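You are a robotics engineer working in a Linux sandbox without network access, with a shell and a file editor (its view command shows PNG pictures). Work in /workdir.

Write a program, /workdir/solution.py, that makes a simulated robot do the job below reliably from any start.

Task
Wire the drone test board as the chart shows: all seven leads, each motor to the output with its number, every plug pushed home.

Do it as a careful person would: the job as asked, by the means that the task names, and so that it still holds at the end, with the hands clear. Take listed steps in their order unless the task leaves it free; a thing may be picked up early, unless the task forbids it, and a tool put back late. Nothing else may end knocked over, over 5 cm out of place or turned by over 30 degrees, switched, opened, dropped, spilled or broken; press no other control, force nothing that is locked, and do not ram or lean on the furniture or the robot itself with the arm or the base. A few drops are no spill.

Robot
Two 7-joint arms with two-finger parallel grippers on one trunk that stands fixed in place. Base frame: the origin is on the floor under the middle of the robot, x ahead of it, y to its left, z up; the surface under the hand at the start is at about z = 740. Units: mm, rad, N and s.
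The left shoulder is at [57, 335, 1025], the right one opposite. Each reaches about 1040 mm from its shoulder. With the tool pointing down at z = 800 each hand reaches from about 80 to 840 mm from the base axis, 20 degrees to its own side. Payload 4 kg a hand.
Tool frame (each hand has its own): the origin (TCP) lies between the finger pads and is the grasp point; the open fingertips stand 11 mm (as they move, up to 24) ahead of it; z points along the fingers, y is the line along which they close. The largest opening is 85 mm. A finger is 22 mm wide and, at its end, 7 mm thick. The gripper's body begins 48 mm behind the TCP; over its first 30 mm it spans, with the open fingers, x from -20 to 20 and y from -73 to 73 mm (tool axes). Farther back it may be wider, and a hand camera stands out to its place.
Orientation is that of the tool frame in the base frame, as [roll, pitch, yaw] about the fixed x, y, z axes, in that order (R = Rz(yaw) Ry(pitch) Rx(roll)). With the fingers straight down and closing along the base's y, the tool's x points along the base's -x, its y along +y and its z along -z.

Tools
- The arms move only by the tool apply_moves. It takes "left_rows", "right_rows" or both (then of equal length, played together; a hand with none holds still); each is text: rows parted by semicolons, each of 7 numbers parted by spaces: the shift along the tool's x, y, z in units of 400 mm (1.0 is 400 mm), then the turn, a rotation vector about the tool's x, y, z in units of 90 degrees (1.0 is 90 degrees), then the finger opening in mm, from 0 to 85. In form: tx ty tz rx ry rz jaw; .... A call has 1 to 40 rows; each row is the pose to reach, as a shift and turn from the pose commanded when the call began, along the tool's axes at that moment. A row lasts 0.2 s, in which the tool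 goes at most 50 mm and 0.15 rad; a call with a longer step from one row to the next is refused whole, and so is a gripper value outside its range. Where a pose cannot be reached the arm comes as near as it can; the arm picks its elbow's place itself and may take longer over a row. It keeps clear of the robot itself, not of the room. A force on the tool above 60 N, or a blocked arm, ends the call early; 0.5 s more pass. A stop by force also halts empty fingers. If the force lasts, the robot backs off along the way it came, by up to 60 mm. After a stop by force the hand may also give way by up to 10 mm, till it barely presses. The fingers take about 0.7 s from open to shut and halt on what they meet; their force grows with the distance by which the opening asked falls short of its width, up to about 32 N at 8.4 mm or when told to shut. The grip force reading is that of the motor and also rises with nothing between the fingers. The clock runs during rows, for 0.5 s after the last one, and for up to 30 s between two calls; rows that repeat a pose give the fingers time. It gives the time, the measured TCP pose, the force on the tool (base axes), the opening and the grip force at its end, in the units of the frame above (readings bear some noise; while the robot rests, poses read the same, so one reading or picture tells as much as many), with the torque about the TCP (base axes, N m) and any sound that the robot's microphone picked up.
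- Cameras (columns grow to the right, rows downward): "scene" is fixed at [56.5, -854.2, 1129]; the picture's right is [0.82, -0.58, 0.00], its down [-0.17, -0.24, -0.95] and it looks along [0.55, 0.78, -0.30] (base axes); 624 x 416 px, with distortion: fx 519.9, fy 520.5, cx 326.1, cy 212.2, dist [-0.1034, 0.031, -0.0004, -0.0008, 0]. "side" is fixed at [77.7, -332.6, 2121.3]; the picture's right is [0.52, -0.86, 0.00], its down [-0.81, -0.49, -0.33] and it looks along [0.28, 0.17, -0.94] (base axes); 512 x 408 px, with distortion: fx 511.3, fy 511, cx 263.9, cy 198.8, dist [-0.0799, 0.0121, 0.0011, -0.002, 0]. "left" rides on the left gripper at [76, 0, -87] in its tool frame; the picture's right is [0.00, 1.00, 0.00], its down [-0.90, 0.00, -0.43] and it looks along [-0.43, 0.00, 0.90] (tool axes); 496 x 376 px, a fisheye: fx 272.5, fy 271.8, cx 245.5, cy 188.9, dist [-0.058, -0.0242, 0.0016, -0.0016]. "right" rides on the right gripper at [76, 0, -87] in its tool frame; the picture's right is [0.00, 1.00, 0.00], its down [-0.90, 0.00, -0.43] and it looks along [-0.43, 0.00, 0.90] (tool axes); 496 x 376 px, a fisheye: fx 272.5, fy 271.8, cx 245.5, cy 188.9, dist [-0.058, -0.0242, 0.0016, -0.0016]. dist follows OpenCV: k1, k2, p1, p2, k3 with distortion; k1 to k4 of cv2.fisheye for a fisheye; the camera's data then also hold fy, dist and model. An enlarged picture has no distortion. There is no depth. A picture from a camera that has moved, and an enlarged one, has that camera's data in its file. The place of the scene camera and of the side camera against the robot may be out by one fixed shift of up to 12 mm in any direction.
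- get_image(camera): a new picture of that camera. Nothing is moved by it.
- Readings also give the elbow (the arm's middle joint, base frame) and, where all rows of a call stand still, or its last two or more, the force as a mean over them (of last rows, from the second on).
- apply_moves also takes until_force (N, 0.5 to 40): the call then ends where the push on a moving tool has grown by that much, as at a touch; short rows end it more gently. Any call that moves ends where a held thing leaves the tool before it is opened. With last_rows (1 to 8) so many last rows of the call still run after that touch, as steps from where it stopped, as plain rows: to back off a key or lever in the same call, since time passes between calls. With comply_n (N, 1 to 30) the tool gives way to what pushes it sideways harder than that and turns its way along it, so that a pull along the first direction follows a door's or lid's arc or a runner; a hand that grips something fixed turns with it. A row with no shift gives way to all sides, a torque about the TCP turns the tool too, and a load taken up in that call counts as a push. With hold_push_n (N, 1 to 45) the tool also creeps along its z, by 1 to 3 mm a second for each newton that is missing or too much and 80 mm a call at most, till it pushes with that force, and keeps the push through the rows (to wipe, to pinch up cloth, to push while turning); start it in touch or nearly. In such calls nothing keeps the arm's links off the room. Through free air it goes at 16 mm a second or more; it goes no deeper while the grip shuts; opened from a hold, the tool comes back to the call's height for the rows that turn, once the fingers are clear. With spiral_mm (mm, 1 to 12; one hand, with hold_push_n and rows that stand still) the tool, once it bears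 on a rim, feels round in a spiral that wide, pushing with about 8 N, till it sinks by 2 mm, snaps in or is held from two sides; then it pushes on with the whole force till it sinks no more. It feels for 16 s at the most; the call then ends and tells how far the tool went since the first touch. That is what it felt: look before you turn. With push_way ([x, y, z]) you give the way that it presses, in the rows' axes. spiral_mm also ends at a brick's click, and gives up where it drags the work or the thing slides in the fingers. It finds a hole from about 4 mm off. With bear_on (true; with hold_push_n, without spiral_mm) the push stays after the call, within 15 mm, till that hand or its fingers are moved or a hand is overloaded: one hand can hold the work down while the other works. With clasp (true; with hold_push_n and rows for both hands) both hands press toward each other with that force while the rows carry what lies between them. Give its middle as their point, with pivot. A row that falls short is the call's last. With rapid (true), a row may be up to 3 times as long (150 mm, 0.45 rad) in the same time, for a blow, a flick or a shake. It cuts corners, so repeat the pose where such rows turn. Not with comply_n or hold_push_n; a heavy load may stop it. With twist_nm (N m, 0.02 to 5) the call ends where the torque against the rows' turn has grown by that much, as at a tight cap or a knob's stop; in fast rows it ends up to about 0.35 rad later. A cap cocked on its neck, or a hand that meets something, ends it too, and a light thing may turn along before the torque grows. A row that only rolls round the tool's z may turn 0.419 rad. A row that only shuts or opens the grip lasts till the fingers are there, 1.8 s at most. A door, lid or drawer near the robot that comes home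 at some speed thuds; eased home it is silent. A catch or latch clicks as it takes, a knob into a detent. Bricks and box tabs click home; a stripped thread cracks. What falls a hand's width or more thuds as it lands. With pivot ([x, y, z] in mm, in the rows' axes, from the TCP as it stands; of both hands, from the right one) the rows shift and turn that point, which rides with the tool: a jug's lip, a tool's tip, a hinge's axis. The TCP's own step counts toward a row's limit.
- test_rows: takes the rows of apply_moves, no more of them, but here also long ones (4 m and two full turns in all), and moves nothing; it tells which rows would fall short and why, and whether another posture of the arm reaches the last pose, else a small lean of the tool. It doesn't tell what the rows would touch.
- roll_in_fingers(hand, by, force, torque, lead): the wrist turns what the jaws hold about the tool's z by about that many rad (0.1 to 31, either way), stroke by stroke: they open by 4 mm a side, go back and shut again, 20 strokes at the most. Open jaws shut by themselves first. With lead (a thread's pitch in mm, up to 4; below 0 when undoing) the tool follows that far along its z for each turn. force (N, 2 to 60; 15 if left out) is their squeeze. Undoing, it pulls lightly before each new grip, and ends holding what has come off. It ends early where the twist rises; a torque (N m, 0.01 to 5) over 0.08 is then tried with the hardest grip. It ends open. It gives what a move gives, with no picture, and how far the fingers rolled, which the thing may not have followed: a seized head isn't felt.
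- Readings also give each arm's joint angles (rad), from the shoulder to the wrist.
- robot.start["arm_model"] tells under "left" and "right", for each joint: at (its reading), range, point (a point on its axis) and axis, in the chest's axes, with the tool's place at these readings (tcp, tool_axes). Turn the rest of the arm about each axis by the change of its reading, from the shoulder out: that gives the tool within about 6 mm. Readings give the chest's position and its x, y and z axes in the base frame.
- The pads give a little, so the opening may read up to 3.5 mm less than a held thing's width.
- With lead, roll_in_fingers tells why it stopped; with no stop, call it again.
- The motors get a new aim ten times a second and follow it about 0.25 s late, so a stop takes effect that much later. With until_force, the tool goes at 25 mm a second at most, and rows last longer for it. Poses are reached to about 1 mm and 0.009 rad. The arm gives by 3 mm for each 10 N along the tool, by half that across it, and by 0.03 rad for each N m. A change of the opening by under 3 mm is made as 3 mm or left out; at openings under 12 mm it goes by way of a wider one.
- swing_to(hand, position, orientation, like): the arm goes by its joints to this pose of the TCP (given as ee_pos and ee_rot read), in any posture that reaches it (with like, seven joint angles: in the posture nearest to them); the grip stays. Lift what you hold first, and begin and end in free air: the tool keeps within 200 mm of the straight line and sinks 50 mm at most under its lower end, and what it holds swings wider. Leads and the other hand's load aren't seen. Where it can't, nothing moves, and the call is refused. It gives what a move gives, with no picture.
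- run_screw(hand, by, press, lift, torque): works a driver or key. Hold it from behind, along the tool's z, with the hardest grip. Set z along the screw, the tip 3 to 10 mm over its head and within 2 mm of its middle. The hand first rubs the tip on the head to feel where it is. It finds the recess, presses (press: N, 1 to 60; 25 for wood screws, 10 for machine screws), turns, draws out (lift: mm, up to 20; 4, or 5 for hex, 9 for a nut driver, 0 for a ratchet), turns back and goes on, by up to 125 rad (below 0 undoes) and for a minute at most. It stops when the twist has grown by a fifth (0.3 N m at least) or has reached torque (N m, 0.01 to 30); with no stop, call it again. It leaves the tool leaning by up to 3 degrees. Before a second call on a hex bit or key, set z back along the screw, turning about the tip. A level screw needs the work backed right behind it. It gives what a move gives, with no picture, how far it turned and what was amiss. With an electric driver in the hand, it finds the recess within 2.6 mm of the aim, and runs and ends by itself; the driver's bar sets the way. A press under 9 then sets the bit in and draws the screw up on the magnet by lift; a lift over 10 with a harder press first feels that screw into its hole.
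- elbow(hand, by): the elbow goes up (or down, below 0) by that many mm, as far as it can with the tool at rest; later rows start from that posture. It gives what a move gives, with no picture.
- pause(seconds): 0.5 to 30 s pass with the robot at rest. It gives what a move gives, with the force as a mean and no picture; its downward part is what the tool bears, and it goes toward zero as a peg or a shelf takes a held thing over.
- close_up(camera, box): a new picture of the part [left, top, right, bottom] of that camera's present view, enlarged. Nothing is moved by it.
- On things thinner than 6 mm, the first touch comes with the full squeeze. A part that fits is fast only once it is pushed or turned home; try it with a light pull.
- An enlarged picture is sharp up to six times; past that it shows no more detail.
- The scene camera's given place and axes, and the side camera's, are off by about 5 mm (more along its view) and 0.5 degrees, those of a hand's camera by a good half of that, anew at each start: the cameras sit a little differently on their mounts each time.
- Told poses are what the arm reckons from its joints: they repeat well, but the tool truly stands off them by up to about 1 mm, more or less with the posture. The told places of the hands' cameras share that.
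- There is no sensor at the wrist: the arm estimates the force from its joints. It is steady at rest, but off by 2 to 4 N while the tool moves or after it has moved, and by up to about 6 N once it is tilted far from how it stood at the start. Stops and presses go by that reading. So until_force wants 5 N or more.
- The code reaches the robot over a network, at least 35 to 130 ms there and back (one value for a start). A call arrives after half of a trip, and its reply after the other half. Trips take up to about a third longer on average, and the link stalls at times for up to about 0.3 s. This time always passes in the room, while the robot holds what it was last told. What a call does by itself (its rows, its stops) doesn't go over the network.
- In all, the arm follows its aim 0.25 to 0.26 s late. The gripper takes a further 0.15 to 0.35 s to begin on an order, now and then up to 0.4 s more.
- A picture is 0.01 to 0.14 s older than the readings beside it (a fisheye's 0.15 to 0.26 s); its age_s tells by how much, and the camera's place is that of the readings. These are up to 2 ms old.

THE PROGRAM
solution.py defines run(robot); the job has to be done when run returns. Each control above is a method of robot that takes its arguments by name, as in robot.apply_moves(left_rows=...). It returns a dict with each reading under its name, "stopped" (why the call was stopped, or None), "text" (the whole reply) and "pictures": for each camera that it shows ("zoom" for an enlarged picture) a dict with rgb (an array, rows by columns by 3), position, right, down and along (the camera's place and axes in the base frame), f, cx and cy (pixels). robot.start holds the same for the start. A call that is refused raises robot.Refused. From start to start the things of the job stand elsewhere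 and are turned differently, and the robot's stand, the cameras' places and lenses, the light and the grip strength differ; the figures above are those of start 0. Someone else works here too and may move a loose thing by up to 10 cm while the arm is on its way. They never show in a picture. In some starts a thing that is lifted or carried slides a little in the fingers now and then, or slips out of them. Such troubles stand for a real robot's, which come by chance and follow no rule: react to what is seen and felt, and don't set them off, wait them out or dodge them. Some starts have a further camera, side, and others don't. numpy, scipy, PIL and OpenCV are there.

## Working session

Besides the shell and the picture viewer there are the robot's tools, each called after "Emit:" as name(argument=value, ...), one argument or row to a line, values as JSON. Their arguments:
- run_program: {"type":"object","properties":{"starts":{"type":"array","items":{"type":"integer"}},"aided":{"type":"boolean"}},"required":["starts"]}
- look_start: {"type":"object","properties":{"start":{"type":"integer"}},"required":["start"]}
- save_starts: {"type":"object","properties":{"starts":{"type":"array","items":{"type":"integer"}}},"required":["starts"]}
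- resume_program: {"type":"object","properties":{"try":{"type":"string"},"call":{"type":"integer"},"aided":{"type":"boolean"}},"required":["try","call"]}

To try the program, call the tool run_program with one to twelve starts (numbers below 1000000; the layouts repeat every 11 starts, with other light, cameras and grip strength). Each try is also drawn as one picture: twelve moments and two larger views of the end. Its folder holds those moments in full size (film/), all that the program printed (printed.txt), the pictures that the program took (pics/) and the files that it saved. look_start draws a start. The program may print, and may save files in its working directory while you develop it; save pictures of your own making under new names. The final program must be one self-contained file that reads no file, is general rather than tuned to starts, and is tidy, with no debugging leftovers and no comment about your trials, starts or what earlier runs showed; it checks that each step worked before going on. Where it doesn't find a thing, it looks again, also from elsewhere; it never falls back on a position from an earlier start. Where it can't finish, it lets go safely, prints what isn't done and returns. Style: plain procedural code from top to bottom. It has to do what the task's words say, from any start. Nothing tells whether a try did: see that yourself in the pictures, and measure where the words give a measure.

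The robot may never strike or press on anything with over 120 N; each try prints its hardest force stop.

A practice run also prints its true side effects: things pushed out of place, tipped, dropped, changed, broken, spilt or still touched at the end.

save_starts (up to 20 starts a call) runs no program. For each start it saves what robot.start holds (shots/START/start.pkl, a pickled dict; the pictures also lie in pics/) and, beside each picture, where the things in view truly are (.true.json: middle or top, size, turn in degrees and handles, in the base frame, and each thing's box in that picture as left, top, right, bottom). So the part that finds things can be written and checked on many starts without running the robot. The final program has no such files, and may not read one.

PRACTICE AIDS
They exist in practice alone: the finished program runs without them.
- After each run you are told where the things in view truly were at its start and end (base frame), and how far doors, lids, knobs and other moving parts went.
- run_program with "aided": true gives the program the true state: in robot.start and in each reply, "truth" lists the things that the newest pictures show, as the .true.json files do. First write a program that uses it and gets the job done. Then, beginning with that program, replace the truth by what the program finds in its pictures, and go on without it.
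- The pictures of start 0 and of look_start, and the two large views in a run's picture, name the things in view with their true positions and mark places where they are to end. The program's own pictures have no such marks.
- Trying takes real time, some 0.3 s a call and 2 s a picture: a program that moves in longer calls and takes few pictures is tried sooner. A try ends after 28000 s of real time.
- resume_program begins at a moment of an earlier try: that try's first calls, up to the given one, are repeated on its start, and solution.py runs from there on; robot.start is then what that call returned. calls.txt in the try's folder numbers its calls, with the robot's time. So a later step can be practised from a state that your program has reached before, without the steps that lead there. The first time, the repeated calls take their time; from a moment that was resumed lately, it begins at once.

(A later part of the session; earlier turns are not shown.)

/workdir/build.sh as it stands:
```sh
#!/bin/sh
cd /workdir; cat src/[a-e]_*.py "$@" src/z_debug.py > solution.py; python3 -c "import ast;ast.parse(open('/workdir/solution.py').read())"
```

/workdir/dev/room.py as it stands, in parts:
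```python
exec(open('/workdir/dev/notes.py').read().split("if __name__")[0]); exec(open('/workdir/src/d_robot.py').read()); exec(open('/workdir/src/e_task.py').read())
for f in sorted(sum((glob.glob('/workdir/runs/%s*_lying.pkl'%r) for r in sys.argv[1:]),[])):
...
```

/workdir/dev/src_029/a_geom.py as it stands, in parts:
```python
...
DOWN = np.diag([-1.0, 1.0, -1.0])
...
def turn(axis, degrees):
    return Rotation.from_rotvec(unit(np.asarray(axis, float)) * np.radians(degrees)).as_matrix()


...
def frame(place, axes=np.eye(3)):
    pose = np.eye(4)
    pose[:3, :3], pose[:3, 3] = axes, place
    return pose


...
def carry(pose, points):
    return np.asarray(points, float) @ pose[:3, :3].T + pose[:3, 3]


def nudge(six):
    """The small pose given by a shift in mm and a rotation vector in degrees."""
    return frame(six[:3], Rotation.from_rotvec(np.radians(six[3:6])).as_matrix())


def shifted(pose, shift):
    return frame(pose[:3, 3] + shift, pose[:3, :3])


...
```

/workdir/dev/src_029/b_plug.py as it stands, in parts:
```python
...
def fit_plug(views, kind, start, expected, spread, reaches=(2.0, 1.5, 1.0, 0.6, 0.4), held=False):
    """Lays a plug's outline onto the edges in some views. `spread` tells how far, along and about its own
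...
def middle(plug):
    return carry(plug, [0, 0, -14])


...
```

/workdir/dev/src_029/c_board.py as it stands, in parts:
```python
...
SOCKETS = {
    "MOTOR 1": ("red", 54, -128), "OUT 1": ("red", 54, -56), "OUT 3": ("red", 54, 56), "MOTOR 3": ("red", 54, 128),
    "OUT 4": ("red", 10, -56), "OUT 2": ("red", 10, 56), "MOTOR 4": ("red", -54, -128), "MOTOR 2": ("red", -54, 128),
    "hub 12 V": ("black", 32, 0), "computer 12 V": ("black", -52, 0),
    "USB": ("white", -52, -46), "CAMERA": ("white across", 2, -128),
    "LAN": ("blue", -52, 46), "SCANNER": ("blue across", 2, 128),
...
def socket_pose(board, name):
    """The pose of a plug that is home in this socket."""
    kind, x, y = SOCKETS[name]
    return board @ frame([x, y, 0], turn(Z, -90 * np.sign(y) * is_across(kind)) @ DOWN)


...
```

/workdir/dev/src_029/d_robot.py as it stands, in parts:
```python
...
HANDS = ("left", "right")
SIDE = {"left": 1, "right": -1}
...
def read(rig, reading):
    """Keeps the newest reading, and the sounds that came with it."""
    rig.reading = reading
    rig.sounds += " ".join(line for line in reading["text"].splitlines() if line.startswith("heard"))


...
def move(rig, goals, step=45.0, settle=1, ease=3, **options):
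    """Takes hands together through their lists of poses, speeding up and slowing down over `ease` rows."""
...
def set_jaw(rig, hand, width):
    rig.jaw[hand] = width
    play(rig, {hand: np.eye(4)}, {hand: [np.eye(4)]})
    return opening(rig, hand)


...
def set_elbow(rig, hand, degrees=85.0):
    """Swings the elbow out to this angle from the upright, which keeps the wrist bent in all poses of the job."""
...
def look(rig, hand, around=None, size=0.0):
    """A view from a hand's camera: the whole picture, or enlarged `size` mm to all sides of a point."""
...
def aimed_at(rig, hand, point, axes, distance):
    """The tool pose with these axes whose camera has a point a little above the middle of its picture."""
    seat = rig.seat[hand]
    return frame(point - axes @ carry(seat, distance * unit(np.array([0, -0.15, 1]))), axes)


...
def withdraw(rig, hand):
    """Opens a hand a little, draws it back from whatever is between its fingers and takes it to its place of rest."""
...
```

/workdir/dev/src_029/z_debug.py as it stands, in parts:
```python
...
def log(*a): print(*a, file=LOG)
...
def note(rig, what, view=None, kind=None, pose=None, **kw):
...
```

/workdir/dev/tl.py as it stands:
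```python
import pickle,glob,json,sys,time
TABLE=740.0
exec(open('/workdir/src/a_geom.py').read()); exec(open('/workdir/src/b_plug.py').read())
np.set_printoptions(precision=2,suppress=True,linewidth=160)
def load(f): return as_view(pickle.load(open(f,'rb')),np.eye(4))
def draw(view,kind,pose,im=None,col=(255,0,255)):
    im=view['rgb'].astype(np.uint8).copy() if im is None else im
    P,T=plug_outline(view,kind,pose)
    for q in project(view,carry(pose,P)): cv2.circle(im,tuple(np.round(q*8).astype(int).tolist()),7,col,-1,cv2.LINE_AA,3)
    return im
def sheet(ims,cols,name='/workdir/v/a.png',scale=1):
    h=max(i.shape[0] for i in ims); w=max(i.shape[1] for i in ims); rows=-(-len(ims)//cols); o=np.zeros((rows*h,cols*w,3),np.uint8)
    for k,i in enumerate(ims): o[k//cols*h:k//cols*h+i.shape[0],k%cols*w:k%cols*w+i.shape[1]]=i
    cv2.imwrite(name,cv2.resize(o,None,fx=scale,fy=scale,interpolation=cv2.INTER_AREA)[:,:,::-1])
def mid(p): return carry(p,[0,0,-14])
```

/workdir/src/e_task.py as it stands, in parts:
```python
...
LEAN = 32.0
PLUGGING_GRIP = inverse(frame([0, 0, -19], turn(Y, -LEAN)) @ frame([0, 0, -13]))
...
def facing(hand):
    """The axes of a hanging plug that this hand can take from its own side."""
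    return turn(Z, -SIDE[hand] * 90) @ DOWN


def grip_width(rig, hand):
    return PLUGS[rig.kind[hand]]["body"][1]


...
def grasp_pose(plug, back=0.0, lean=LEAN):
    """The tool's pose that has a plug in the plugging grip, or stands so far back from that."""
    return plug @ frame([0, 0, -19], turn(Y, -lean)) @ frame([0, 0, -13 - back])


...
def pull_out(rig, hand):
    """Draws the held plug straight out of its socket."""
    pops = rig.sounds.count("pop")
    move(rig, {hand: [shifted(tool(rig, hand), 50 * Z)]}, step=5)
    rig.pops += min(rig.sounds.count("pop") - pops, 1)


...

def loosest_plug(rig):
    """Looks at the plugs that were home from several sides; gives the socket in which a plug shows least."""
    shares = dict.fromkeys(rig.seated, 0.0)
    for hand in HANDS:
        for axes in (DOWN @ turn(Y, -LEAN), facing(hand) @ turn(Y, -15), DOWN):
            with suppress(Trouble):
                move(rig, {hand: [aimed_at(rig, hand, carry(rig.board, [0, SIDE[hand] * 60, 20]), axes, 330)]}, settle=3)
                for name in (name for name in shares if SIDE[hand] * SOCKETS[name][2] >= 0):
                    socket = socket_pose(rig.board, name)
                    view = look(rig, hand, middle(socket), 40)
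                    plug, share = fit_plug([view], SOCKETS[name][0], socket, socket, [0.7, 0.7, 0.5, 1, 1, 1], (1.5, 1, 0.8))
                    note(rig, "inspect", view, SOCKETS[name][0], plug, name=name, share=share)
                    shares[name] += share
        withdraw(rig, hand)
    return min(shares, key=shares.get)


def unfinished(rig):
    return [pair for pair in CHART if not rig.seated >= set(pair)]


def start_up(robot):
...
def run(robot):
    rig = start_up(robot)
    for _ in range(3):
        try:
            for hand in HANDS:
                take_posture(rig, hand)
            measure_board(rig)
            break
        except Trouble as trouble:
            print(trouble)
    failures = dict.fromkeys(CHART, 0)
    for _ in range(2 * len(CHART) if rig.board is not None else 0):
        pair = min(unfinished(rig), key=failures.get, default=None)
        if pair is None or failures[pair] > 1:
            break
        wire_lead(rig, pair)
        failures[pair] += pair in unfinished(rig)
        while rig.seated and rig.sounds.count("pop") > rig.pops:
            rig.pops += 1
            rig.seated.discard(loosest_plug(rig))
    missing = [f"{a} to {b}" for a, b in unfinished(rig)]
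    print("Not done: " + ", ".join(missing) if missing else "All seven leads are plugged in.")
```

```bash
cd /workdir; cat src/a_geom.py src/b_plug.py src/z_debug.py dev/r6.py
```

```text
"""Wires the drone test board: seven leads, each taken up with two hands and pushed home."""
import time
from contextlib import suppress
from types import SimpleNamespace

import cv2
import numpy as np
from scipy.ndimage import gaussian_filter1d, maximum_filter
from scipy.optimize import least_squares
from scipy.spatial.transform import Rotation

# ---------------------------------------------------------------- geometry

X, Y, Z = np.eye(3)
DOWN = np.diag([-1.0, 1.0, -1.0])


def unit(v):
    return v / np.maximum(np.linalg.norm(v, axis=-1, keepdims=True), 1e-9)


def turn(axis, degrees):
    return Rotation.from_rotvec(unit(np.asarray(axis, float)) * np.radians(degrees)).as_matrix()


def rotvec(matrix):
    return Rotation.from_matrix(matrix).as_rotvec()


def frame(place, axes=np.eye(3)):
    pose = np.eye(4)
    pose[:3, :3], pose[:3, 3] = axes, place
    return pose


def inverse(pose):
    return frame(-pose[:3, :3].T @ pose[:3, 3], pose[:3, :3].T)


def carry(pose, points):
    return np.asarray(points, float) @ pose[:3, :3].T + pose[:3, 3]


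def nudge(six):
    """The small pose given by a shift in mm and a rotation vector in degrees."""
    return frame(six[:3], Rotation.from_rotvec(np.radians(six[3:6])).as_matrix())


def shifted(pose, shift):
    return frame(pose[:3, 3] + shift, pose[:3, :3])


def apart(a, b):
    """Distance in mm and angle in degrees between two poses."""
    return (np.linalg.norm(a[:3, 3] - b[:3, 3]),
            np.degrees(np.linalg.norm(rotvec(a[:3, :3].T @ b[:3, :3]))))


def heading(v):
    return np.degrees(np.arctan2(v[1], v[0]))


def wrap(degrees):
    return (degrees + 180) % 360 - 180


# ---------------------------------------------------------------- pictures

def project(view, points, pose=None):
    """Pixels at which a view shows points of the base frame."""
    v = carry(inverse(view["pose"] if pose is None else pose), points)
    if view["dist"] is None:
        flat = v[..., :2] / np.maximum(v[..., 2:], 1.0)
    else:
        r = np.maximum(np.linalg.norm(v[..., :2], axis=-1, keepdims=True), 1e-9)
        angle = np.minimum(np.arctan2(r, v[..., 2:]), 1.5)
        bent = angle * (1 + sum(k * angle ** (2 * i + 2) for i, k in enumerate(view["dist"])))
        flat = v[..., :2] / r * bent
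    return flat * view["focal"] + view["middle"]


def as_view(picture, mount):
    told = frame(picture["position"], np.c_[picture["right"], picture["down"], picture["along"]])
    told[:3, :3] = Rotation.from_matrix(told[:3, :3]).as_matrix()
    return {"rgb": picture["rgb"].astype(np.float32), "told": told, "pose": told @ mount,
            "focal": np.array([picture["f"], picture.get("fy", picture["f"])]),
            "middle": np.array([picture["cx"], picture["cy"]]) - 0.5,
            "dist": picture["dist"] if picture.get("model") == "fisheye" else None}


def sample(image, pixels):
    pixels = pixels.astype(np.float32)
    return cv2.remap(image, pixels[..., 0], pixels[..., 1], cv2.INTER_LINEAR, borderMode=cv2.BORDER_REPLICATE)


def in_picture(view, pixels, margin=0):
    size = np.array(view["rgb"].shape[1::-1])
    return np.all((pixels >= margin) & (pixels <= size - 1 - margin), axis=-1)


def find_edges(view, pixels, normals, reach):
    """The strongest colour step near each pixel along its normal: its place and its strength."""
    step = max(0.5, reach / 16)
    along = np.arange(-reach - 3 * step, reach + 3.1 * step, step)
    lines = pixels[:, None] + along[:, None] * normals[:, None]
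    aside = (normals[:, ::-1] * [1, -1])[:, None] * max(1.0, step)
    profile = sum(sample(view["rgb"], lines + k * aside) for k in (-1, 0, 1)) / 3
    slope = np.linalg.norm(gaussian_filter1d(profile, 1.5, axis=1, order=1), axis=2)
    peaks = (slope[:, 1:-1] >= slope[:, :-2]) & (slope[:, 1:-1] > slope[:, 2:]) & (abs(along[1:-1]) <= reach)
    merit = peaks * np.sqrt(slope[:, 1:-1]) * np.exp(-0.8 * (along[1:-1] / reach) ** 2)
    best, rows = merit.argmax(axis=1) + 1, np.arange(len(pixels))
    before, top, after = (slope[rows, best + k] for k in (-1, 0, 1))
    offset = along[best] + step * 0.5 * (before - after) / np.minimum(before - 2 * top + after, -1e-6)
    strength = top * 4 * peaks[rows, best - 1] * in_picture(view, pixels, reach + 2)
    return pixels + np.clip(offset, -reach, reach)[:, None] * normals, strength


def edge_marks(view, points, tangents, reach):
    """For points on an outline: the edges found in the picture, their normals and weights."""
    pixels = project(view, points)
    way = unit(project(view, points + 0.2 * tangents) - pixels)
    normals = way[:, ::-1] * [1, -1]
    found, strength = find_edges(view, pixels, normals, reach)
    return found, normals, np.clip((strength - 6) / 20, 0, 1)


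def fit_to_edges(gaps, weights, values, spread, soft):
    """Values, held to zero by their spreads, that make the gaps to the edges small; wide gaps count little."""
    slopes = np.stack([gaps(values + step) - gaps(values - step) for step in 0.01 * np.eye(len(values))], axis=1) / 0.02
    idle = gaps(values) - slopes @ values
    for _ in range(12):
        pulls = slopes.T * weights / (1 + ((idle + slopes @ values) / soft) ** 2) / 0.25 ** 2
        values = np.linalg.solve(pulls @ slopes + np.diag(1 / spread ** 2), -pulls @ idle)
    return values

# ---------------------------------------------------------------- plugs
# A plug's frame lies in the middle of its body's front face: z along the pins, y along its width
# (toward the red band), x through its thickness. The fingers close along y. A plug that is taken
# "across", by its wide faces, counts as a kind of its own with x and y exchanged.

PLUGS = {
    "red": {"body": (11.0, 21.0, 28.0), "round": 1.5, "nose": 9.7, "cable": 4.6, "colours": ("yellow", "red")},
    "black": {"body": (11.0, 13.0, 28.0), "round": 2.5, "nose": 9.5, "cable": 3.6, "colours": ("black", "black")},
    "white": {"body": (10.0, 17.0, 28.0), "round": 1.5, "nose": 9.0, "cable": 4.0, "colours": ("white", "white")},
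    "blue": {"body": (11.9, 14.85, 25.9), "round": 1.5, "nose": 13.5, "cable": 4.6, "colours": ("blue", "blue")},
}
PLUGS["white across"] = dict(PLUGS["white"], body=(17.0, 10.0, 28.0))
PLUGS["blue across"] = dict(PLUGS["blue"], body=(14.85, 11.9, 25.9))


def is_across(kind):
    return kind.endswith("across")


def rod(y, *rings):
    """Corner points of a round part, from (z, radius) pairs."""
    a = np.arange(20) * np.pi / 10
    return np.vstack([np.c_[r * np.cos(a), y + r * np.sin(a), z + 0 * a] for z, r in rings])


def block(*rings):
    """Corner points of an angular part, from (z, thickness, width) triples."""
    return np.array([(i * t / 2, j * w / 2, z) for z, t, w in rings for i in (-1, 1) for j in (-1, 1)])


def rounded(thick, wide, long, radius):
    corners = block((-radius, thick - 2 * radius, wide - 2 * radius),
                    (radius - long, thick - 2 * radius, wide - 2 * radius))
    ways = unit(np.array([(i, j, k) for i in range(3) for j in range(3) for k in range(3)][1:], float))
    return np.vstack([c + radius * ways * np.sign(c + [0, 0, long / 2]) for c in corners])


def plug_parts(kind, cable=8.0):
    """The convex parts of a plug with a piece of its cable, as (name, corner points)."""
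    if is_across(kind):
        return [(name, corners[:, [1, 0, 2]]) for name, corners in plug_parts(kind.split()[0], cable)]
    plug = PLUGS[kind]
    long, nose, r = plug["body"][2], plug["nose"], plug["cable"] / 2
    noses = {
        "red": [rod(5.5, (0, 2.5), (nose - 2, 2.5), (nose, 1.4)), rod(-5.5, (0, 1.9), (nose - 2, 1.9), (nose, 1.0))],
        "black": [rod(0, (0, 2.75), (nose - 2, 2.75), (nose, 1.4))],
        "white": [block((0, 4.3, 12.1), (nose - 1.7, 4.3, 12.1), (nose, 2.4, 10.2))],
        "blue": [block((0, 7.9, 11.8), (nose - 2.3, 7.9, 11.8), (nose, 4.4, 9.4))],
    }[kind]
    return [("body", rounded(*plug["body"], plug["round"])), *(("nose", n) for n in noses),
            ("sleeve", rod(0, (-long, 4.3), (-long - 7.4, 3.2))),
            ("cable", rod(0, (-long - 7.4, r), (-long - 7.4 - cable, r)))]


def silhouettes(view, parts, pose):
    """The parts as a view shows them, the farthest first: name, outline in the plug and in pixels."""
    eye = carry(inverse(pose), view["pose"][:3, 3])
    shown = []
    for name, corners in sorted(parts, key=lambda part: tuple(
            -abs(eye[i] - np.clip(eye[i], part[1][:, i].min(), part[1][:, i].max())) for i in (2, 1))):
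        pixels = project(view, carry(pose, corners)).astype(np.float32)
        hull = cv2.convexHull(pixels, returnPoints=False)[:, 0]
        shown.append((name, corners[hull], pixels[hull]))
    return shown


def plug_outline(view, kind, pose, held=False):
    """Points, in the plug's frame, along its visible outlines, and their tangents; of a held plug,
    not those beside the finger pads."""
    shown = silhouettes(view, plug_parts(kind), pose)
    points, tangents = [], []
    for i, (name, corners, _) in enumerate(shown):
        if name == "cable":
            continue
        sides = np.roll(corners, -1, axis=0) - corners
        ends = np.r_[0, np.cumsum(np.linalg.norm(sides, axis=1))]
        places = np.arange(0.35, ends[-1], 0.7)
        side = np.searchsorted(ends, places) - 1
        ways = unit(sides[side])
        along = corners[side] + ways * (places - ends[side])[:, None]
        for point, way, pixel in zip(along, ways, project(view, carry(pose, along))):
            if held and name == "body" and point[2] < -6 and abs(point[1]) > PLUGS[kind]["body"][1] / 2 - 1.5:
                continue
            if all(cv2.pointPolygonTest(cover, tuple(pixel), True) < -2 for _, _, cover in shown[i + 1:]):
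                points.append(point)
                tangents.append(way)
    return np.array(points), np.array(tangents)


def ramp(values, low, high):
    return np.clip((values - low) / (high - low), 0, 1)


def tints(rgb):
    """Red against blue, green against both, and brightness, all as logarithms."""
    red, green, blue = np.moveaxis(np.log(rgb + 12), -1, 0)
    return np.stack([red - blue, green - (red + blue) / 2, (red + green + blue) / 3], axis=-1)


def table_tints(rgb):
    """The tints of the light blue table top in a picture, or None if it hardly shows."""
    t = tints(rgb[::3, ::3]).reshape(-1, 3)
    t = t[(t[:, 0] < -0.09) & (t[:, 0] > -0.8) & (abs(t[:, 1]) < 0.13) & (t[:, 2] > 4.3)]
    if len(t) < 0.04 * rgb[::3, ::3, 0].size:
        return None
    return np.median(t[t[:, 2] >= np.percentile(t[:, 2], 40)], axis=0)


def colour_maps(rgb, table):
    """How much each pixel looks like each colour, from 0 to 1."""
    table = np.array([-0.3, 0.03, 5.2]) if table is None else table
    warm, green, bright = np.moveaxis(tints(rgb) - table, -1, 0)
    grey = max(-table[0], 0.16)
    neutral = ramp(warm / grey, 0.3, 0.7) * ramp(warm - grey, 0.45, 0.3)
    return {
        "yellow": ramp(warm - grey, 0.25, 0.55) * ramp(green, 0.02, 0.1),
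        "red": ramp(warm - grey, 0.2, 0.5) * ramp(green, -0.05, -0.15),
        "blue": ramp(warm, -0.2, -0.45) * ramp(green, 0.12, 0.04),
        "black": np.maximum(ramp(bright, -0.7, -1.0) * ramp(abs(warm - 0.8 * grey), 0.5, 0.3),
                            ramp(bright, -0.25, -0.5) * neutral),
        "white": ramp(bright, -0.9, -0.6) * neutral,
        "table": ramp(warm / grey, 0.7, 0.3) * ramp(warm, -0.45, -0.25) * ramp(bright, -1.0, -0.7),
    }


def search_plug(view, kind, poses, normal, radius, scale, cable=12.0, count=None):
    """Slides a plug, in each of some poses, over the plane through them. Gives (score, pose) pairs:
    the best place for each pose, or with `count` so many best places of all."""
    eye, centre = view["pose"][:3, 3], middle(poses[0])
    normal = unit(normal) * np.sign(normal @ (centre - eye))
    first = unit(np.cross(normal, Y if abs(normal[1]) < 0.7 else X))
    axes = np.c_[first, np.cross(normal, first), normal]
    local = axes.T @ (centre - eye)
    flat = {"pose": frame(eye, axes), "focal": scale * local[2], "middle": -scale * local[:2], "dist": None}
    parts = plug_parts(kind, cable)
    shapes = [silhouettes(flat, parts, pose) for pose in poses]
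    half = int(max(abs(pixels).max() for shape in shapes for _, _, pixels in shape) + 5 * scale)
    span = half + int(radius * scale)
    steps = np.arange(-span, span + 1) / scale
    pixels = project(view, centre + steps[None, :, None] * axes[:, 0] + steps[:, None, None] * axes[:, 1])
    maps = colour_maps(sample(view["rgb"], pixels), table_tints(view["rgb"]))
    body_map, cable_map = ((maps[c] * in_picture(view, pixels)).astype(np.float32) for c in PLUGS[kind]["colours"])
    if kind == "red":
        body_map = np.maximum(body_map, 0.5 * cable_map)
    rim_map = np.float32(np.maximum(body_map, 0.5 * (1 - maps["table"])))
    scores = []
    for shape in shapes:
        label = np.zeros((2 * half + 1, 2 * half + 1), np.uint8)
        for name, _, outline in shape:
            cv2.fillConvexPoly(label, np.round((outline + half) * 16).astype(np.int32),
                               {"body": 1, "cable": 2, "sleeve": 3 if kind == "red" else 1, "nose": 3}[name], shift=4)
        gap = cv2.distanceTransform((label == 0).astype(np.uint8), cv2.DIST_L2, 3) / scale
        around = (gap > 1.5 / scale) & (gap < 5)
        by_cord = cv2.dilate((label == 2).astype(np.uint8), np.ones((int(9 * scale),) * 2)) > 0
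        body, rim, cord, cord_rim = (
            cv2.matchTemplate(colour, np.float32(mask / max(mask.sum(), 1)), cv2.TM_CCORR) for colour, mask in
            ((body_map, label == 1), (rim_map, around), (cable_map, label == 2), (cable_map, around & by_cord)))
        scores.append(body ** 2 * (1 - rim) ** 2 * (0.55 + 0.45 * (cord - cord_rim)))
    if count is None:
        peaks = [(i, *np.unravel_index(score.argmax(), score.shape)) for i, score in enumerate(scores)]
    else:
        best, which = np.max(scores, axis=0), np.argmax(scores, axis=0)
        rows, columns = np.nonzero(best == maximum_filter(best, int(15 * scale)))
        peaks = [(which[rows[i], columns[i]], rows[i], columns[i]) for i in np.argsort(-best[rows, columns])[:count]]
    return [(float(scores[i][row, column]), shifted(poses[i], axes[:, :2] @ (np.array([column, row]) - span + half) / scale))
            for i, row, column in peaks]


def fit_plug(views, kind, start, expected, spread, reaches=(2.0, 1.5, 1.0, 0.6, 0.4), held=False):
    """Lays a plug's outline onto the edges in some views. `spread` tells how far, along and about its own
    axes, it may be from `expected`. Gives the pose and the share of the outline that met an edge."""
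    centre = frame([0, 0, -14])
    scales = [view["focal"][0] / np.linalg.norm(middle(start) - view["pose"][:3, 3]) for view in views]
    offset = inverse(expected @ centre) @ start @ centre
    values = np.r_[offset[:3, 3], np.degrees(rotvec(offset[:3, :3])), np.zeros(2 * len(views))]
    spread = np.r_[spread, np.full(2 * len(views), 0.25 if len(views) > 1 else 0.02)]

    def pose_of(values):
        return expected @ centre @ nudge(values) @ inverse(centre)

    def gaps(values):
        pose = pose_of(values)
        return np.concatenate([np.sum(((project(view, carry(pose, points)) - found) / scale + drift) * normals, axis=1)
                               for view, scale, drift, (points, found, normals, _) in
                               zip(views, scales, values[6:].reshape(-1, 2), marks)])

    for reach in reaches:
        pose, marks = pose_of(values), []
        for view, scale, drift in zip(views, scales, values[6:].reshape(-1, 2)):
            points, tangents = plug_outline(view, kind, pose, held)
            marks.append((points, *edge_marks(dict(view, middle=view["middle"] + drift * scale), carry(pose, points),
                                              tangents @ pose[:3, :3].T, max(2.0, reach * scale))))
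        weights = np.concatenate([mark[3] for mark in marks])
        values = fit_to_edges(gaps, weights, values, spread, reach / 4)
    return pose_of(values), float(np.mean((abs(gaps(values)) < 0.22) * np.minimum(2 * weights, 1)))


def search_held(view, kind, expected):
    """The pose near an expected one, slid between the pads, whose outline lies best on edges."""
    points, tangents = plug_outline(view, kind, expected, held=True)
    scale = view["focal"][0] / np.linalg.norm(middle(expected) - view["pose"][:3, 3])
    soft = cv2.GaussianBlur(16 * np.sqrt(view["rgb"]), (0, 0), 0.35 * scale)
    way = unit(project(view, carry(expected, points + 0.2 * tangents)) - project(view, carry(expected, points)))
    shifts = np.mgrid[0:1, -2.4:2.5:0.3, -13:13.1:0.3].reshape(3, -1).T
    pixels = project(view, carry(expected, points + shifts[:, None]))
    across, down = (sample(cv2.Sobel(soft, cv2.CV_32F, dx, 1 - dx) * scale / 8, pixels) for dx in (1, 0))
    over = np.sum((across * way[:, 1:] - down * way[:, :1]) ** 2, axis=2)
    along = np.sum((across * way[:, :1] + down * way[:, 1:]) ** 2, axis=2)
    scores = np.mean(np.tanh(np.sqrt(np.maximum(over - 2 * along, 0)) / 40), axis=1) - 0.006 * abs(shifts[:, 2])
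    return expected @ frame(shifts[scores.argmax()])


def crossing(views, points):
    """Where the rays from two views through a point each come closest to one another, and how far from them that is."""
    eyes = [view["pose"][:3, 3] for view in views]
    across = [np.eye(3) - np.outer(unit(point - eye), unit(point - eye)) for eye, point in zip(eyes, points)]
    place = np.linalg.solve(sum(across), sum(a @ eye for a, eye in zip(across, eyes)))
    return place, np.linalg.norm(across[0] @ (place - eyes[0]))


def spun(plug, degrees):
    """The same plug, turned about the upright through its middle."""
    return plug_at(middle(plug), turn(Z, degrees) @ plug[:3, :3])


def leaning(plug, tilts, rolls):
    """A hanging plug's poses when it is tilted by these angles, each in all directions, and rolled by those."""
    ways = [turn(turn(Z, way) @ X, tilt) for tilt in tilts for way in np.linspace(0, 360, 1 + tilt // 4, endpoint=False)]
    return [plug_at(middle(plug), way @ turn(Z, roll) @ plug[:3, :3]) for way in ways for roll in rolls]


def plug_in_views(views, kind, upright, tilts):
    """The pose of a plug that hangs near an upright one, from two views, and the share of its outline that fits."""
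    poses = leaning(upright, tilts, range(-60, 91, 30))
    pairs = sorted(zip(*(search_plug(view, kind, poses, Z, 20, 1.2, cable=8) for view in views)),
                   key=lambda pair: -pair[0][0] * pair[1][0])
    starts = [plug_at(crossing(views, [middle(a), middle(b)])[0], a[:3, :3]) for (_, a), (_, b) in pairs[:12]]
    return max((fit_plug(views, kind, start, start, [4, 4, 4, 10, 10, 15], (3, 2, 1.2, 0.6, 0.6)) for start in starts),
               key=lambda fit: fit[1])


def middle(plug):
    return carry(plug, [0, 0, -14])


def plug_at(place, axes):
    """The pose of a plug with these axes and the middle of its body at this place."""
    return frame(place, axes) @ frame([0, 0, 14])


def lying(kind, place, level, degrees, on_edge=False):
    """A plug that lies on a level, flat or on its narrow side, with its pins toward a heading."""
    axes = turn(Z, degrees) @ np.c_[Z, -Y, X] @ turn(Z, 90 * on_edge)
    return plug_at([place[0], place[1], level + PLUGS[kind]["body"][int(on_edge)] / 2], axes)


def band_side(view, plug):
    """Above 0 where a red lead's plug shows its band on the plug's +y side, below 0 on the other."""
    face = 5.5 * np.sign(carry(inverse(plug), view["pose"][:3, 3])[0])
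    along, across = np.meshgrid(np.linspace(-10, -3.5, 6), np.linspace(7, 9.5, 4))
    green = [np.median(tints(sample(view["rgb"], project(view, carry(
        plug, np.dstack([0 * along + face, side * across, along])))))[..., 1]) for side in (1, -1)]
    return green[1] - green[0]

# ======== development hooks
import pickle, traceback
np.set_printoptions(precision=2, suppress=True, linewidth=200)
LOG = open("log.txt", "w", buffering=1); NOTE = [0]; CALLS = [0]; TRUTH = [[]]
def log(*a): print(*a, file=LOG)
def fmt(v):
    if isinstance(v, np.ndarray) and v.shape == (4, 4): return str(np.round(np.r_[v[:3, 3], np.degrees(rotvec(v[:3, :3]))], 1))
    return str(np.round(v, 2)) if isinstance(v, (float, np.floating, np.ndarray)) else str(v)
def note(rig, what, view=None, kind=None, pose=None, **kw):
    s = "t=%.1f c=%d %s " % (rig.reading["t"], CALLS[0], what)
    if view is not None:
        NOTE[0] += 1; name = "n%03d_%s" % (NOTE[0], what); s = name[:4] + " " + s + str(kind) + " "
        im = view["rgb"].astype(np.uint8)
        pickle.dump(dict(view=dict(view, rgb=cv2.imencode(".png", im)[1]), kind=kind, pose=pose, kw=kw, board=rig.board, seat=rig.seat, table=getattr(rig, "table", 740)), open(name + ".pkl", "wb"))
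        if pose is not None and kind in PLUGS:
            s += "at %s axis %s yaw %.0f " % (np.round(middle(pose), 1), pose[:3, 2], heading(pose[:3, 1]) - 90)
            T = [t for t in TRUTH[0] if "plug" in t["name"] and np.linalg.norm(t["centre"] - middle(pose)) < 14]
            if T: s += "TRUE %s tilt %s/%.0f " % (np.round(carry(inverse(pose), T[0]["centre"]) + [0, 0, 13], 1), T[0].get("tilt"), np.degrees(np.arccos(abs(pose[2, 2]))))
    log(s + " ".join("%s=%s" % (k, fmt(v)) for k, v in kw.items()))
def dbg_swivel(r, h):
    R = Rotation.from_euler("xyz", r[h + "_ee_rot"]).as_matrix(); s = np.array([60, SIDE[h] * 335, 1025.]); n = unit(np.array(r[h + "_ee_pos"]) - 309.5 * R[:, 2] - s)
    up = unit(Z - n * n[2]); e = np.array(r[h + "_elbow"]) - s
    return np.degrees(np.arctan2(e @ np.cross(up, n) * SIDE[h], e @ up))
FAULT = globals().get("FAULT", [])
class Spy:
    def __init__(s, robot): s.robot = robot; s.start = robot.start; s.Refused = robot.Refused
    def __getattr__(s, name):
        def call(**kw):
            if name == "apply_moves" and FAULT:
                hit = FAULT[0](kw)
                if hit:
                    h, k = hit; F = FAULT.pop(); log("INJECT", h, k)
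                    for g in HANDS:
                        if g + "_rows" in kw:
                            rows = kw[g + "_rows"].split(";")[:k + 3]
                            if g == h: rows = rows[:k] + [" ".join(r.split()[:6] + ["40"]) for r in rows[k:]]
                            kw[g + "_rows"] = ";".join(rows)
                    call(**kw); call(**{h + "_rows": "0 0 0 0 0 0 40"}); r = dict(call(**{h + "_rows": "0 0 0 0 0 0 0"})); r["stopped"] = "injected: the held thing left the tool"
                    FAULT.append(F); return r
            CALLS[0] += 1
            try: r = getattr(s.robot, name)(**kw)
            except s.Refused as e: log("  refused", name, e); raise
            if r.get("truth"): TRUTH[0] = r["truth"]
            if "left_ee_pos" in r:
                hs = [h for h in HANDS if h + "_rows" in kw or kw.get("hand") == h]
                o = {k: v for k, v in kw.items() if "rows" not in k and k not in ("push_way", "like", "orientation")}
                log("  c%d t=%.1f %s %s" % (CALLS[0], r["t"], name[:5], o or ""), " | ".join("%s %s q=%s sw=%.0f F=%s w=%.1f" % (h[0], np.round(r[h + "_ee_pos"], 1), np.round(r[h + "_joint angles"][3:], 1), dbg_swivel(r, h), r[h + "_force"], r[h + "_gripper_width"]) for h in hs))
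                for l in r["text"].split("\n"):
                    if l and not l.startswith(("t:", "left_", "right_", "chest", "left joints allow", "right joints allow", "truth")): log("     >>", l[:200])
            return r
        return call
real_run = run
def run(robot):
    t0 = time.time()
    try: real_run(Spy(robot))
    except Exception as e: log(traceback.format_exc()); print("FAILED", repr(e))
    log("real %.0f s" % (time.time() - t0))

def run(robot):
    rig = start_up(robot)
    rig.board = frame([604.1, -49., 775.7]); rig.table = 739.7
    rig.mount = MOUNT
    rig.seated = set(SOCKETS)
    print(loosest_plug(rig))
```

```bash
cd /workdir; cat > dev/r6.py <<'EOF'

def run(robot):
    rig = start_up(robot)
    rig.board = frame([605, -50.7, 776.6]); rig.table = 740.6
    rig.mount = {"left": nudge(np.array([-1.8, -0.5, 2.1, -0.2, -0.1, -0.1])), "right": nudge(np.array([1.7, 0.2, -0.5, 0.3, -0.2, 0.1]))}
    rig.seated = set(SOCKETS)
    print(loosest_plug(rig))
    pair = ("LAN", "SCANNER")
    rig.socket = {"right": pair[0], "left": pair[1]}
    rig.kind = {hand: SOCKETS[name][0] for hand, name in rig.socket.items()}
    hand = "right"; name = "LAN"
    socket = socket_pose(rig.board, name)
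    rig.held[hand] = PLUGGING_GRIP
    rig.jaw[hand] = grip_width(rig, hand) + 14
    move(rig, {hand: [shifted(grasp_pose(socket, 130), 50 * Z)]}, settle=0)
    set_elbow(rig, hand, 80)
    move(rig, {hand: [grasp_pose(socket, 45), grasp_pose(socket, 15)]}, step=25)
    move(rig, {hand: [grasp_pose(socket)]}, step=8, until_force=12)
    set_jaw(rig, hand, 0)
    pull_out(rig, hand)
    withdraw(rig, hand)
    print(rig.sounds)
    print(loosest_plug(rig))
EOF
./build.sh dev/r6.py; tail -5 runs/023_start10/calls.txt; grep -n "board=" runs/023_start10/log.txt
```

```text
553 961.4 s apply_moves
554 962.4 s apply_moves
555 963.5 s apply_moves
556 965.3 s apply_moves
557 967.5 s apply_moves
18:t=53.6 c=20 board board=[605.  -50.7 776.6   0.    0.   -0.1] left=[-1.8 -0.5  2.1 -0.2 -0.1 -0.1] right=[ 1.7  0.2 -0.5  0.3 -0.2  0.1]
```

Emit:
resume_program(
  try="023_start10",
  call=557,
  aided=true,
)

```text
start 10: the program ran to its end; ended at 1055 s after 127 calls; force stops 0; side effects: none; picture: runs/035_start10/film.png
truly, at the start (base frame, mm): red power lead middle [558.0, 186.0, 743.0]; yellow power plug middle [415.0, 165.0, 745.0], turned -82.0 degrees; yellow power plug middle [701.0, 206.0, 745.0], turned -82.0 degrees; red power lead middle [571.0, -273.0, 743.0]; yellow power plug middle [428.0, -263.0, 745.0], turned -94.0 degrees; yellow power plug middle [715.0, -284.0, 745.0], turned -94.0 degrees; red power lead middle [625.0, 241.0, 743.0]; yellow power plug middle [481.0, 246.0, 745.0], turned -92.0 degrees; yellow power plug middle [769.0, 235.0, 745.0], turned -92.0 degrees; red power lead middle [630.0, -328.0, 745.0]; yellow power plug middle [493.0, -371.0, 745.0], turned -71.0 degrees; yellow power plug middle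 [770.0, -293.0, 745.0], turned -78.0 degrees; black barrel lead middle [582.0, 291.0, 743.0]; black barrel plug middle [438.0, 289.0, 745.0], turned -89.0 degrees; black barrel plug middle [726.0, 293.0, 745.0], turned -89.0 degrees; blue network lead middle [629.0, -333.0, 744.0]
truly, at the end (base frame, mm): red power lead middle [674.0, -136.0, 864.0]; yellow power plug middle [659.0, -106.0, 789.0], turned 90.0 degrees; yellow power plug middle [659.0, -178.0, 789.0], turned 90.0 degrees; red power lead middle [563.0, 37.0, 855.0]; yellow power plug middle [615.0, 6.0, 789.0], turned 90.0 degrees; yellow power plug middle [551.0, 78.0, 789.0], turned 90.0 degrees; red power lead middle [672.0, 41.0, 866.0]; yellow power plug middle [659.0, 78.0, 789.0], turned 90.0 degrees; yellow power plug middle [659.0, 6.0, 789.0], turned 90.0 degrees; red power lead middle [567.0, -159.0, 836.0]; yellow power plug middle [507.0, -150.0, 757.0], turned 172.0 degrees; yellow power plug middle [614.0, -107.0, 791.0], turned 90.0 degrees; black barrel lead middle [603.0, -53.0, 866.0]; black barrel plug middle [553.0, -50.0, 789.0], turned 90.0 degrees; black barrel plug middle [637.0, -50.0, 789.0], turned 90.0 degrees; blue network lead middle [569.0, 6.0, 833.0]
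MOTOR 4
heard: pop
MOTOR 4
```

```bash
cd /workdir; python3 - <<'EOF'
import re,collections
rounds=[collections.defaultdict(list)]
for l in open('runs/035_start10/log.txt'):
    if 'heard' in l: rounds.append(collections.defaultdict(list))
    m=re.search(r'inspect.* name=(.*) share=([\d.]+)',l)
    if m: rounds[-1][m[1]].append(float(m[2]))
for r in rounds:
    for k,v in sorted(r.items(),key=lambda kv:sum(kv[1])): print('%-14s'%k,v,round(sum(v),2))
    print()
EOF
grep -n ">>" runs/035_start10/log.txt | head
```

```text
MOTOR 4        [0.16, 0.19, 0.13] 0.48
OUT 4          [0.75, 0.32, 0.65] 1.72
OUT 2          [0.78, 0.63, 0.43] 1.84
MOTOR 2        [0.75, 0.71, 0.62] 2.08
CAMERA         [0.8, 0.75, 0.55] 2.1
MOTOR 3        [0.64, 0.82, 0.65] 2.11
MOTOR 1        [0.65, 0.75, 0.8] 2.2
SCANNER        [0.69, 0.81, 0.71] 2.21
LAN            [0.64, 0.71, 0.87] 2.22
USB            [0.77, 0.73, 0.81] 2.31
OUT 1          [0.54, 0.83, 0.96] 2.33
OUT 3          [0.67, 0.82, 0.92] 2.41
computer 12 V  [0.72, 0.47, 0.72, 0.79, 0.66, 0.84] 4.2
hub 12 V       [0.66, 0.74, 0.78, 0.7, 0.69, 0.83] 4.4

MOTOR 4        [0.16, 0.17, 0.13] 0.46
LAN            [0.18, 0.23, 0.24] 0.65
OUT 4          [0.54, 0.33, 0.68] 1.55
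MOTOR 3        [0.5, 0.82, 0.78] 2.1
SCANNER        [0.68, 0.72, 0.71] 2.11
MOTOR 2        [0.75, 0.72, 0.67] 2.14
OUT 2          [0.79, 0.8, 0.57] 2.16
MOTOR 1        [0.69, 0.78, 0.77] 2.24
USB            [0.74, 0.72, 0.79] 2.25
CAMERA         [0.81, 0.9, 0.6] 2.31
OUT 3          [0.61, 0.82, 0.89] 2.32
OUT 1          [0.59, 0.82, 0.91] 2.32
computer 12 V  [0.64, 0.52, 0.66, 0.8, 0.65, 0.87] 4.14
hub 12 V       [0.64, 0.67, 0.75, 0.7, 0.72, 0.8] 4.28

65:     >> heard: pop
```

View /workdir/runs/035_start10/film.png

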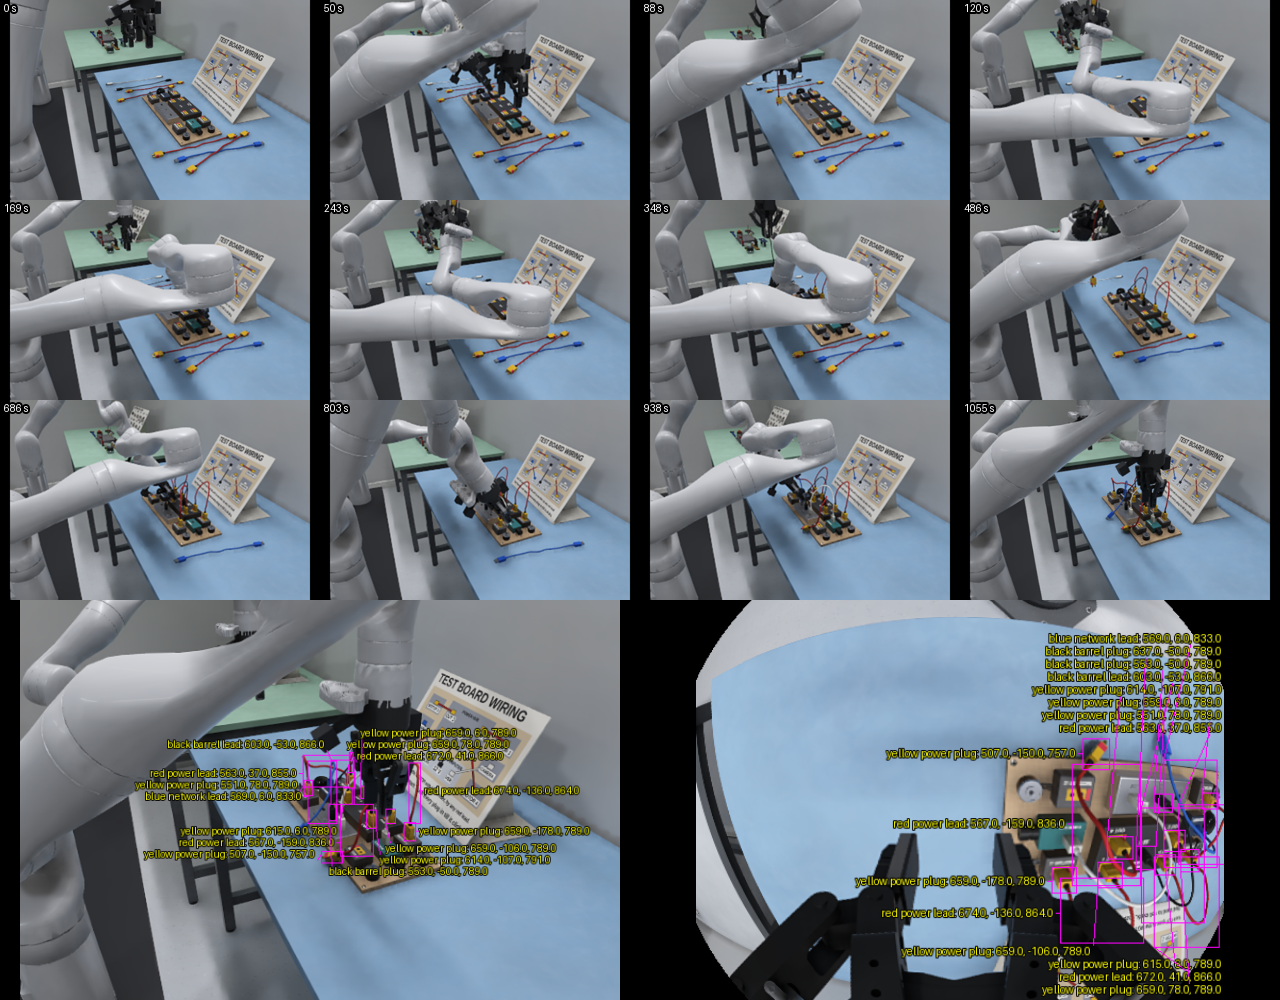

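```bash
cd /workdir; for r in runs/029* runs/03[0-4]*; do n=$(grep -c "heard:.*pop" $r/log.txt); [ "$n" != 0 ] && echo $r $n $(grep -c "inspect" $r/log.txt) $(grep -c "keeps the plug" $r/log.txt); done; sed -n 1,25p dev/notes.py
```

```text
runs/029_start5 1 0 0
runs/033_start17 2 0 0
runs/033_start21 1 0 0
runs/033_start3 2 0 0
runs/033_start7 1 0 0
exec(open('/workdir/dev/tl.py').read()); exec(open('/workdir/src/c_board.py').read())
def loadn(f):
    d=pickle.load(open(f,'rb')); d['view']['rgb']=cv2.imdecode(d['view']['rgb'],1).astype(np.float32); return d
def picture(f):
    d=loadn(f); v=d['view']; im=v['rgb'].astype(np.uint8).copy()
    if d['pose'] is not None:
        if d['kind'] in PLUGS: draw(v,d['kind'],d['pose'],im)
        else:
            for q in project(v,carry(d['pose'],socket_outlines([d['kind']])[0])): cv2.circle(im,tuple(np.round(q*8).astype(int).tolist()),7,(0,255,255),-1,cv2.LINE_AA,3)
    cv2.putText(im,f.split('/')[-2][:3]+f.split('/')[-2][9:]+' '+f.split('/')[-1][:-4],(4,18),0,0.6,(255,0,0),2); return im
if __name__=='__main__':
    cols,scale=int(sys.argv[1]),float(sys.argv[2]); F=[]
    for a in sys.argv[3:]:
        run,ns=a.split(':'); run=run.replace('_','_start')
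        for n in ns.split(','): F+=glob.glob('/workdir/runs/%s/n%03d_*.pkl'%(run,int(n)))
    sheet([picture(f) for f in F],cols,scale=scale)
```

```bash
cd /workdir; cat > dev/insp.py <<'EOF'
import sys, glob, pickle, collections
exec("".join(open(f).read() for f in sorted(glob.glob('/workdir/src/[a-c]_*.py'))))
np.set_printoptions(precision=2, suppress=True)
for run in sys.argv[1:]:
    V=collections.defaultdict(list)
    for f in sorted(glob.glob(run+'/n*_inspect.pkl')):
        d=pickle.load(open(f,'rb')); v=d['view']; v['rgb']=cv2.imdecode(v['rgb'],1).astype(np.float32)
        V[d['kw']['name']].append(v); board=d['board']
    for name,vs in V.items():
        s=socket_pose(board,name); kind=SOCKETS[name][0]; out=[]
        for i in range(0,len(vs),3):
            p,sh=fit_plug(vs[i:i+3],kind,s,s,[0.7,0.7,2,1,1,1],(2.5,1.5,1,0.8))
            out.append("%s %.2f"%(middle(p)-middle(s),sh))
        print('%-14s'%name,' | '.join(out))
EOF
python3 dev/insp.py runs/035_start10
```

```text
hub 12 V       [-0.28 -0.11 -1.32] 0.70 | [ 0.36 -0.27 -1.47] 0.68 | [-0.35 -0.04 -1.14] 0.68 | [ 0.44 -0.19 -1.28] 0.70
computer 12 V  [-0.19  0.44 -1.34] 0.60 | [ 0.08 -0.2  -0.71] 0.75 | [-0.44  0.42 -0.2 ] 0.59 | [ 0.07 -0.02 -0.71] 0.75
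LAN            [-0.12  0.59 -0.13] 0.74 | [0.75 0.44 0.53] 0.25
MOTOR 3        [-0.46 -0.01 -0.59] 0.64 | [-0.58 -0.25 -0.27] 0.62
SCANNER        [-0.29  0.1   0.23] 0.71 | [-0.3   0.03  0.14] 0.66
OUT 3          [-0.36  0.17 -0.43] 0.75 | [-0.27  0.06 -0.46] 0.74
OUT 2          [-0.6   0.45 -0.21] 0.56 | [-0.58  0.36 -0.19] 0.66
MOTOR 2        [-0.23  0.34 -0.06] 0.63 | [-0.22  0.18  0.29] 0.64
MOTOR 1        [ 0.41 -0.52 -0.69] 0.70 | [ 0.42 -0.38 -0.57] 0.69
OUT 4          [-0.83 -1.13  0.82] 0.45 | [-0.73 -1.04  0.58] 0.48
CAMERA         [-0.71 -0.58 -0.39] 0.68 | [-0.7  -0.47 -0.46] 0.71
USB            [-0.18 -0.35 -0.41] 0.74 | [-0.16 -0.25 -0.49] 0.74
MOTOR 4        [-0.73  0.45  0.89] 0.22 | [-1.03 -0.99  1.81] 0.23
OUT 1          [ 0.28 -0.57 -0.62] 0.75 | [ 0.11 -0.43 -0.63] 0.70
```

```bash
cd /workdir; python3 - <<'EOF'
p='src/e_task.py'; s=open(p).read()
a=s.index('def loosest_plug(rig):'); b=s.index('def unfinished(rig):')
s=s[:a]+'''def heard_pop(rig):
    """Whether a plug was heard to come out that no hand has pulled."""
    return rig.sounds.count("pop") > rig.pops


def check_plugs(rig):
    """Looks from several sides at the plugs that went home. Those that don't show in their sockets count
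    as out again; if one was heard to come out, at least the one that shows least."""
    shares = {name: [] for name in rig.seated}
    for hand in HANDS:
        for axes in (DOWN @ turn(Y, -LEAN), facing(hand) @ turn(Y, -15), DOWN):
            with suppress(Trouble):
                move(rig, {hand: [aimed_at(rig, hand, carry(rig.board, [0, SIDE[hand] * 60, 20]), axes, 330)]}, settle=3)
                for name in (name for name in shares if SIDE[hand] * SOCKETS[name][2] >= 0):
                    socket = socket_pose(rig.board, name)
                    view = look(rig, hand, middle(socket), 40)
                    plug, share = fit_plug([view], SOCKETS[name][0], socket, socket, [0.7, 0.7, 0.5, 1, 1, 1], (1.5, 1, 0.8))
                    note(rig, "inspect", view, SOCKETS[name][0], plug, name=name, share=share)
                    shares[name].append(share)
        with suppress(Trouble):
            withdraw(rig, hand)
    seen = sorted((max(shares[name]), name) for name in shares if len(shares[name]) > 1)
    for _, name in [pair for pair in seen if pair[0] < 0.35] or seen[:heard_pop(rig)]:
        print(f"the plug in {name} has come out")
        rig.seated.discard(name)
    rig.pops = rig.sounds.count("pop")


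'''+s[b:]
s=s.replace('''        while rig.seated and rig.sounds.count("pop") > rig.pops:
            rig.pops += 1
            rig.seated.discard(loosest_plug(rig))
''','''        if heard_pop(rig) or not unfinished(rig):
            check_plugs(rig)
''')
open(p,'w').write(s)
EOF
./build.sh; tail -22 src/e_task.py; cat dev/L.sh
```

```text
def run(robot):
    rig = start_up(robot)
    for _ in range(3):
        try:
            for hand in HANDS:
                take_posture(rig, hand)
            measure_board(rig)
            break
        except Trouble as trouble:
            print(trouble)
    failures = dict.fromkeys(CHART, 0)
    for _ in range(2 * len(CHART) if rig.board is not None else 0):
        pair = min(unfinished(rig), key=failures.get, default=None)
        if pair is None or failures[pair] > 1:
            break
        wire_lead(rig, pair)
        failures[pair] += pair in unfinished(rig)
        if heard_pop(rig) or not unfinished(rig):
            check_plugs(rig)
    missing = [f"{a} to {b}" for a, b in unfinished(rig)]
    print("Not done: " + ", ".join(missing) if missing else "All seven leads are plugged in.")
#!/bin/sh
# L.sh run_start from to
grep -v -E "hardest press|stops so far" /workdir/runs/$(echo $1 | sed 's/_/_start/')/log.txt | awk -v a=$2 -v b=$3 '{ if (match($0, /(^  c|c=)[0-9]+/)) { s=substr($0,RSTART,RLENGTH); gsub(/[^0-9]/,"",s); c=s+0 } if (c>=a && c<=b) print }' | sed -E 's/ F=\[[^]]*\]//g; s/ +/ /g; s/\[ /[/g; s/ apply / /; s/\{.hand.: //' | cut -c1-${4:-200}
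```

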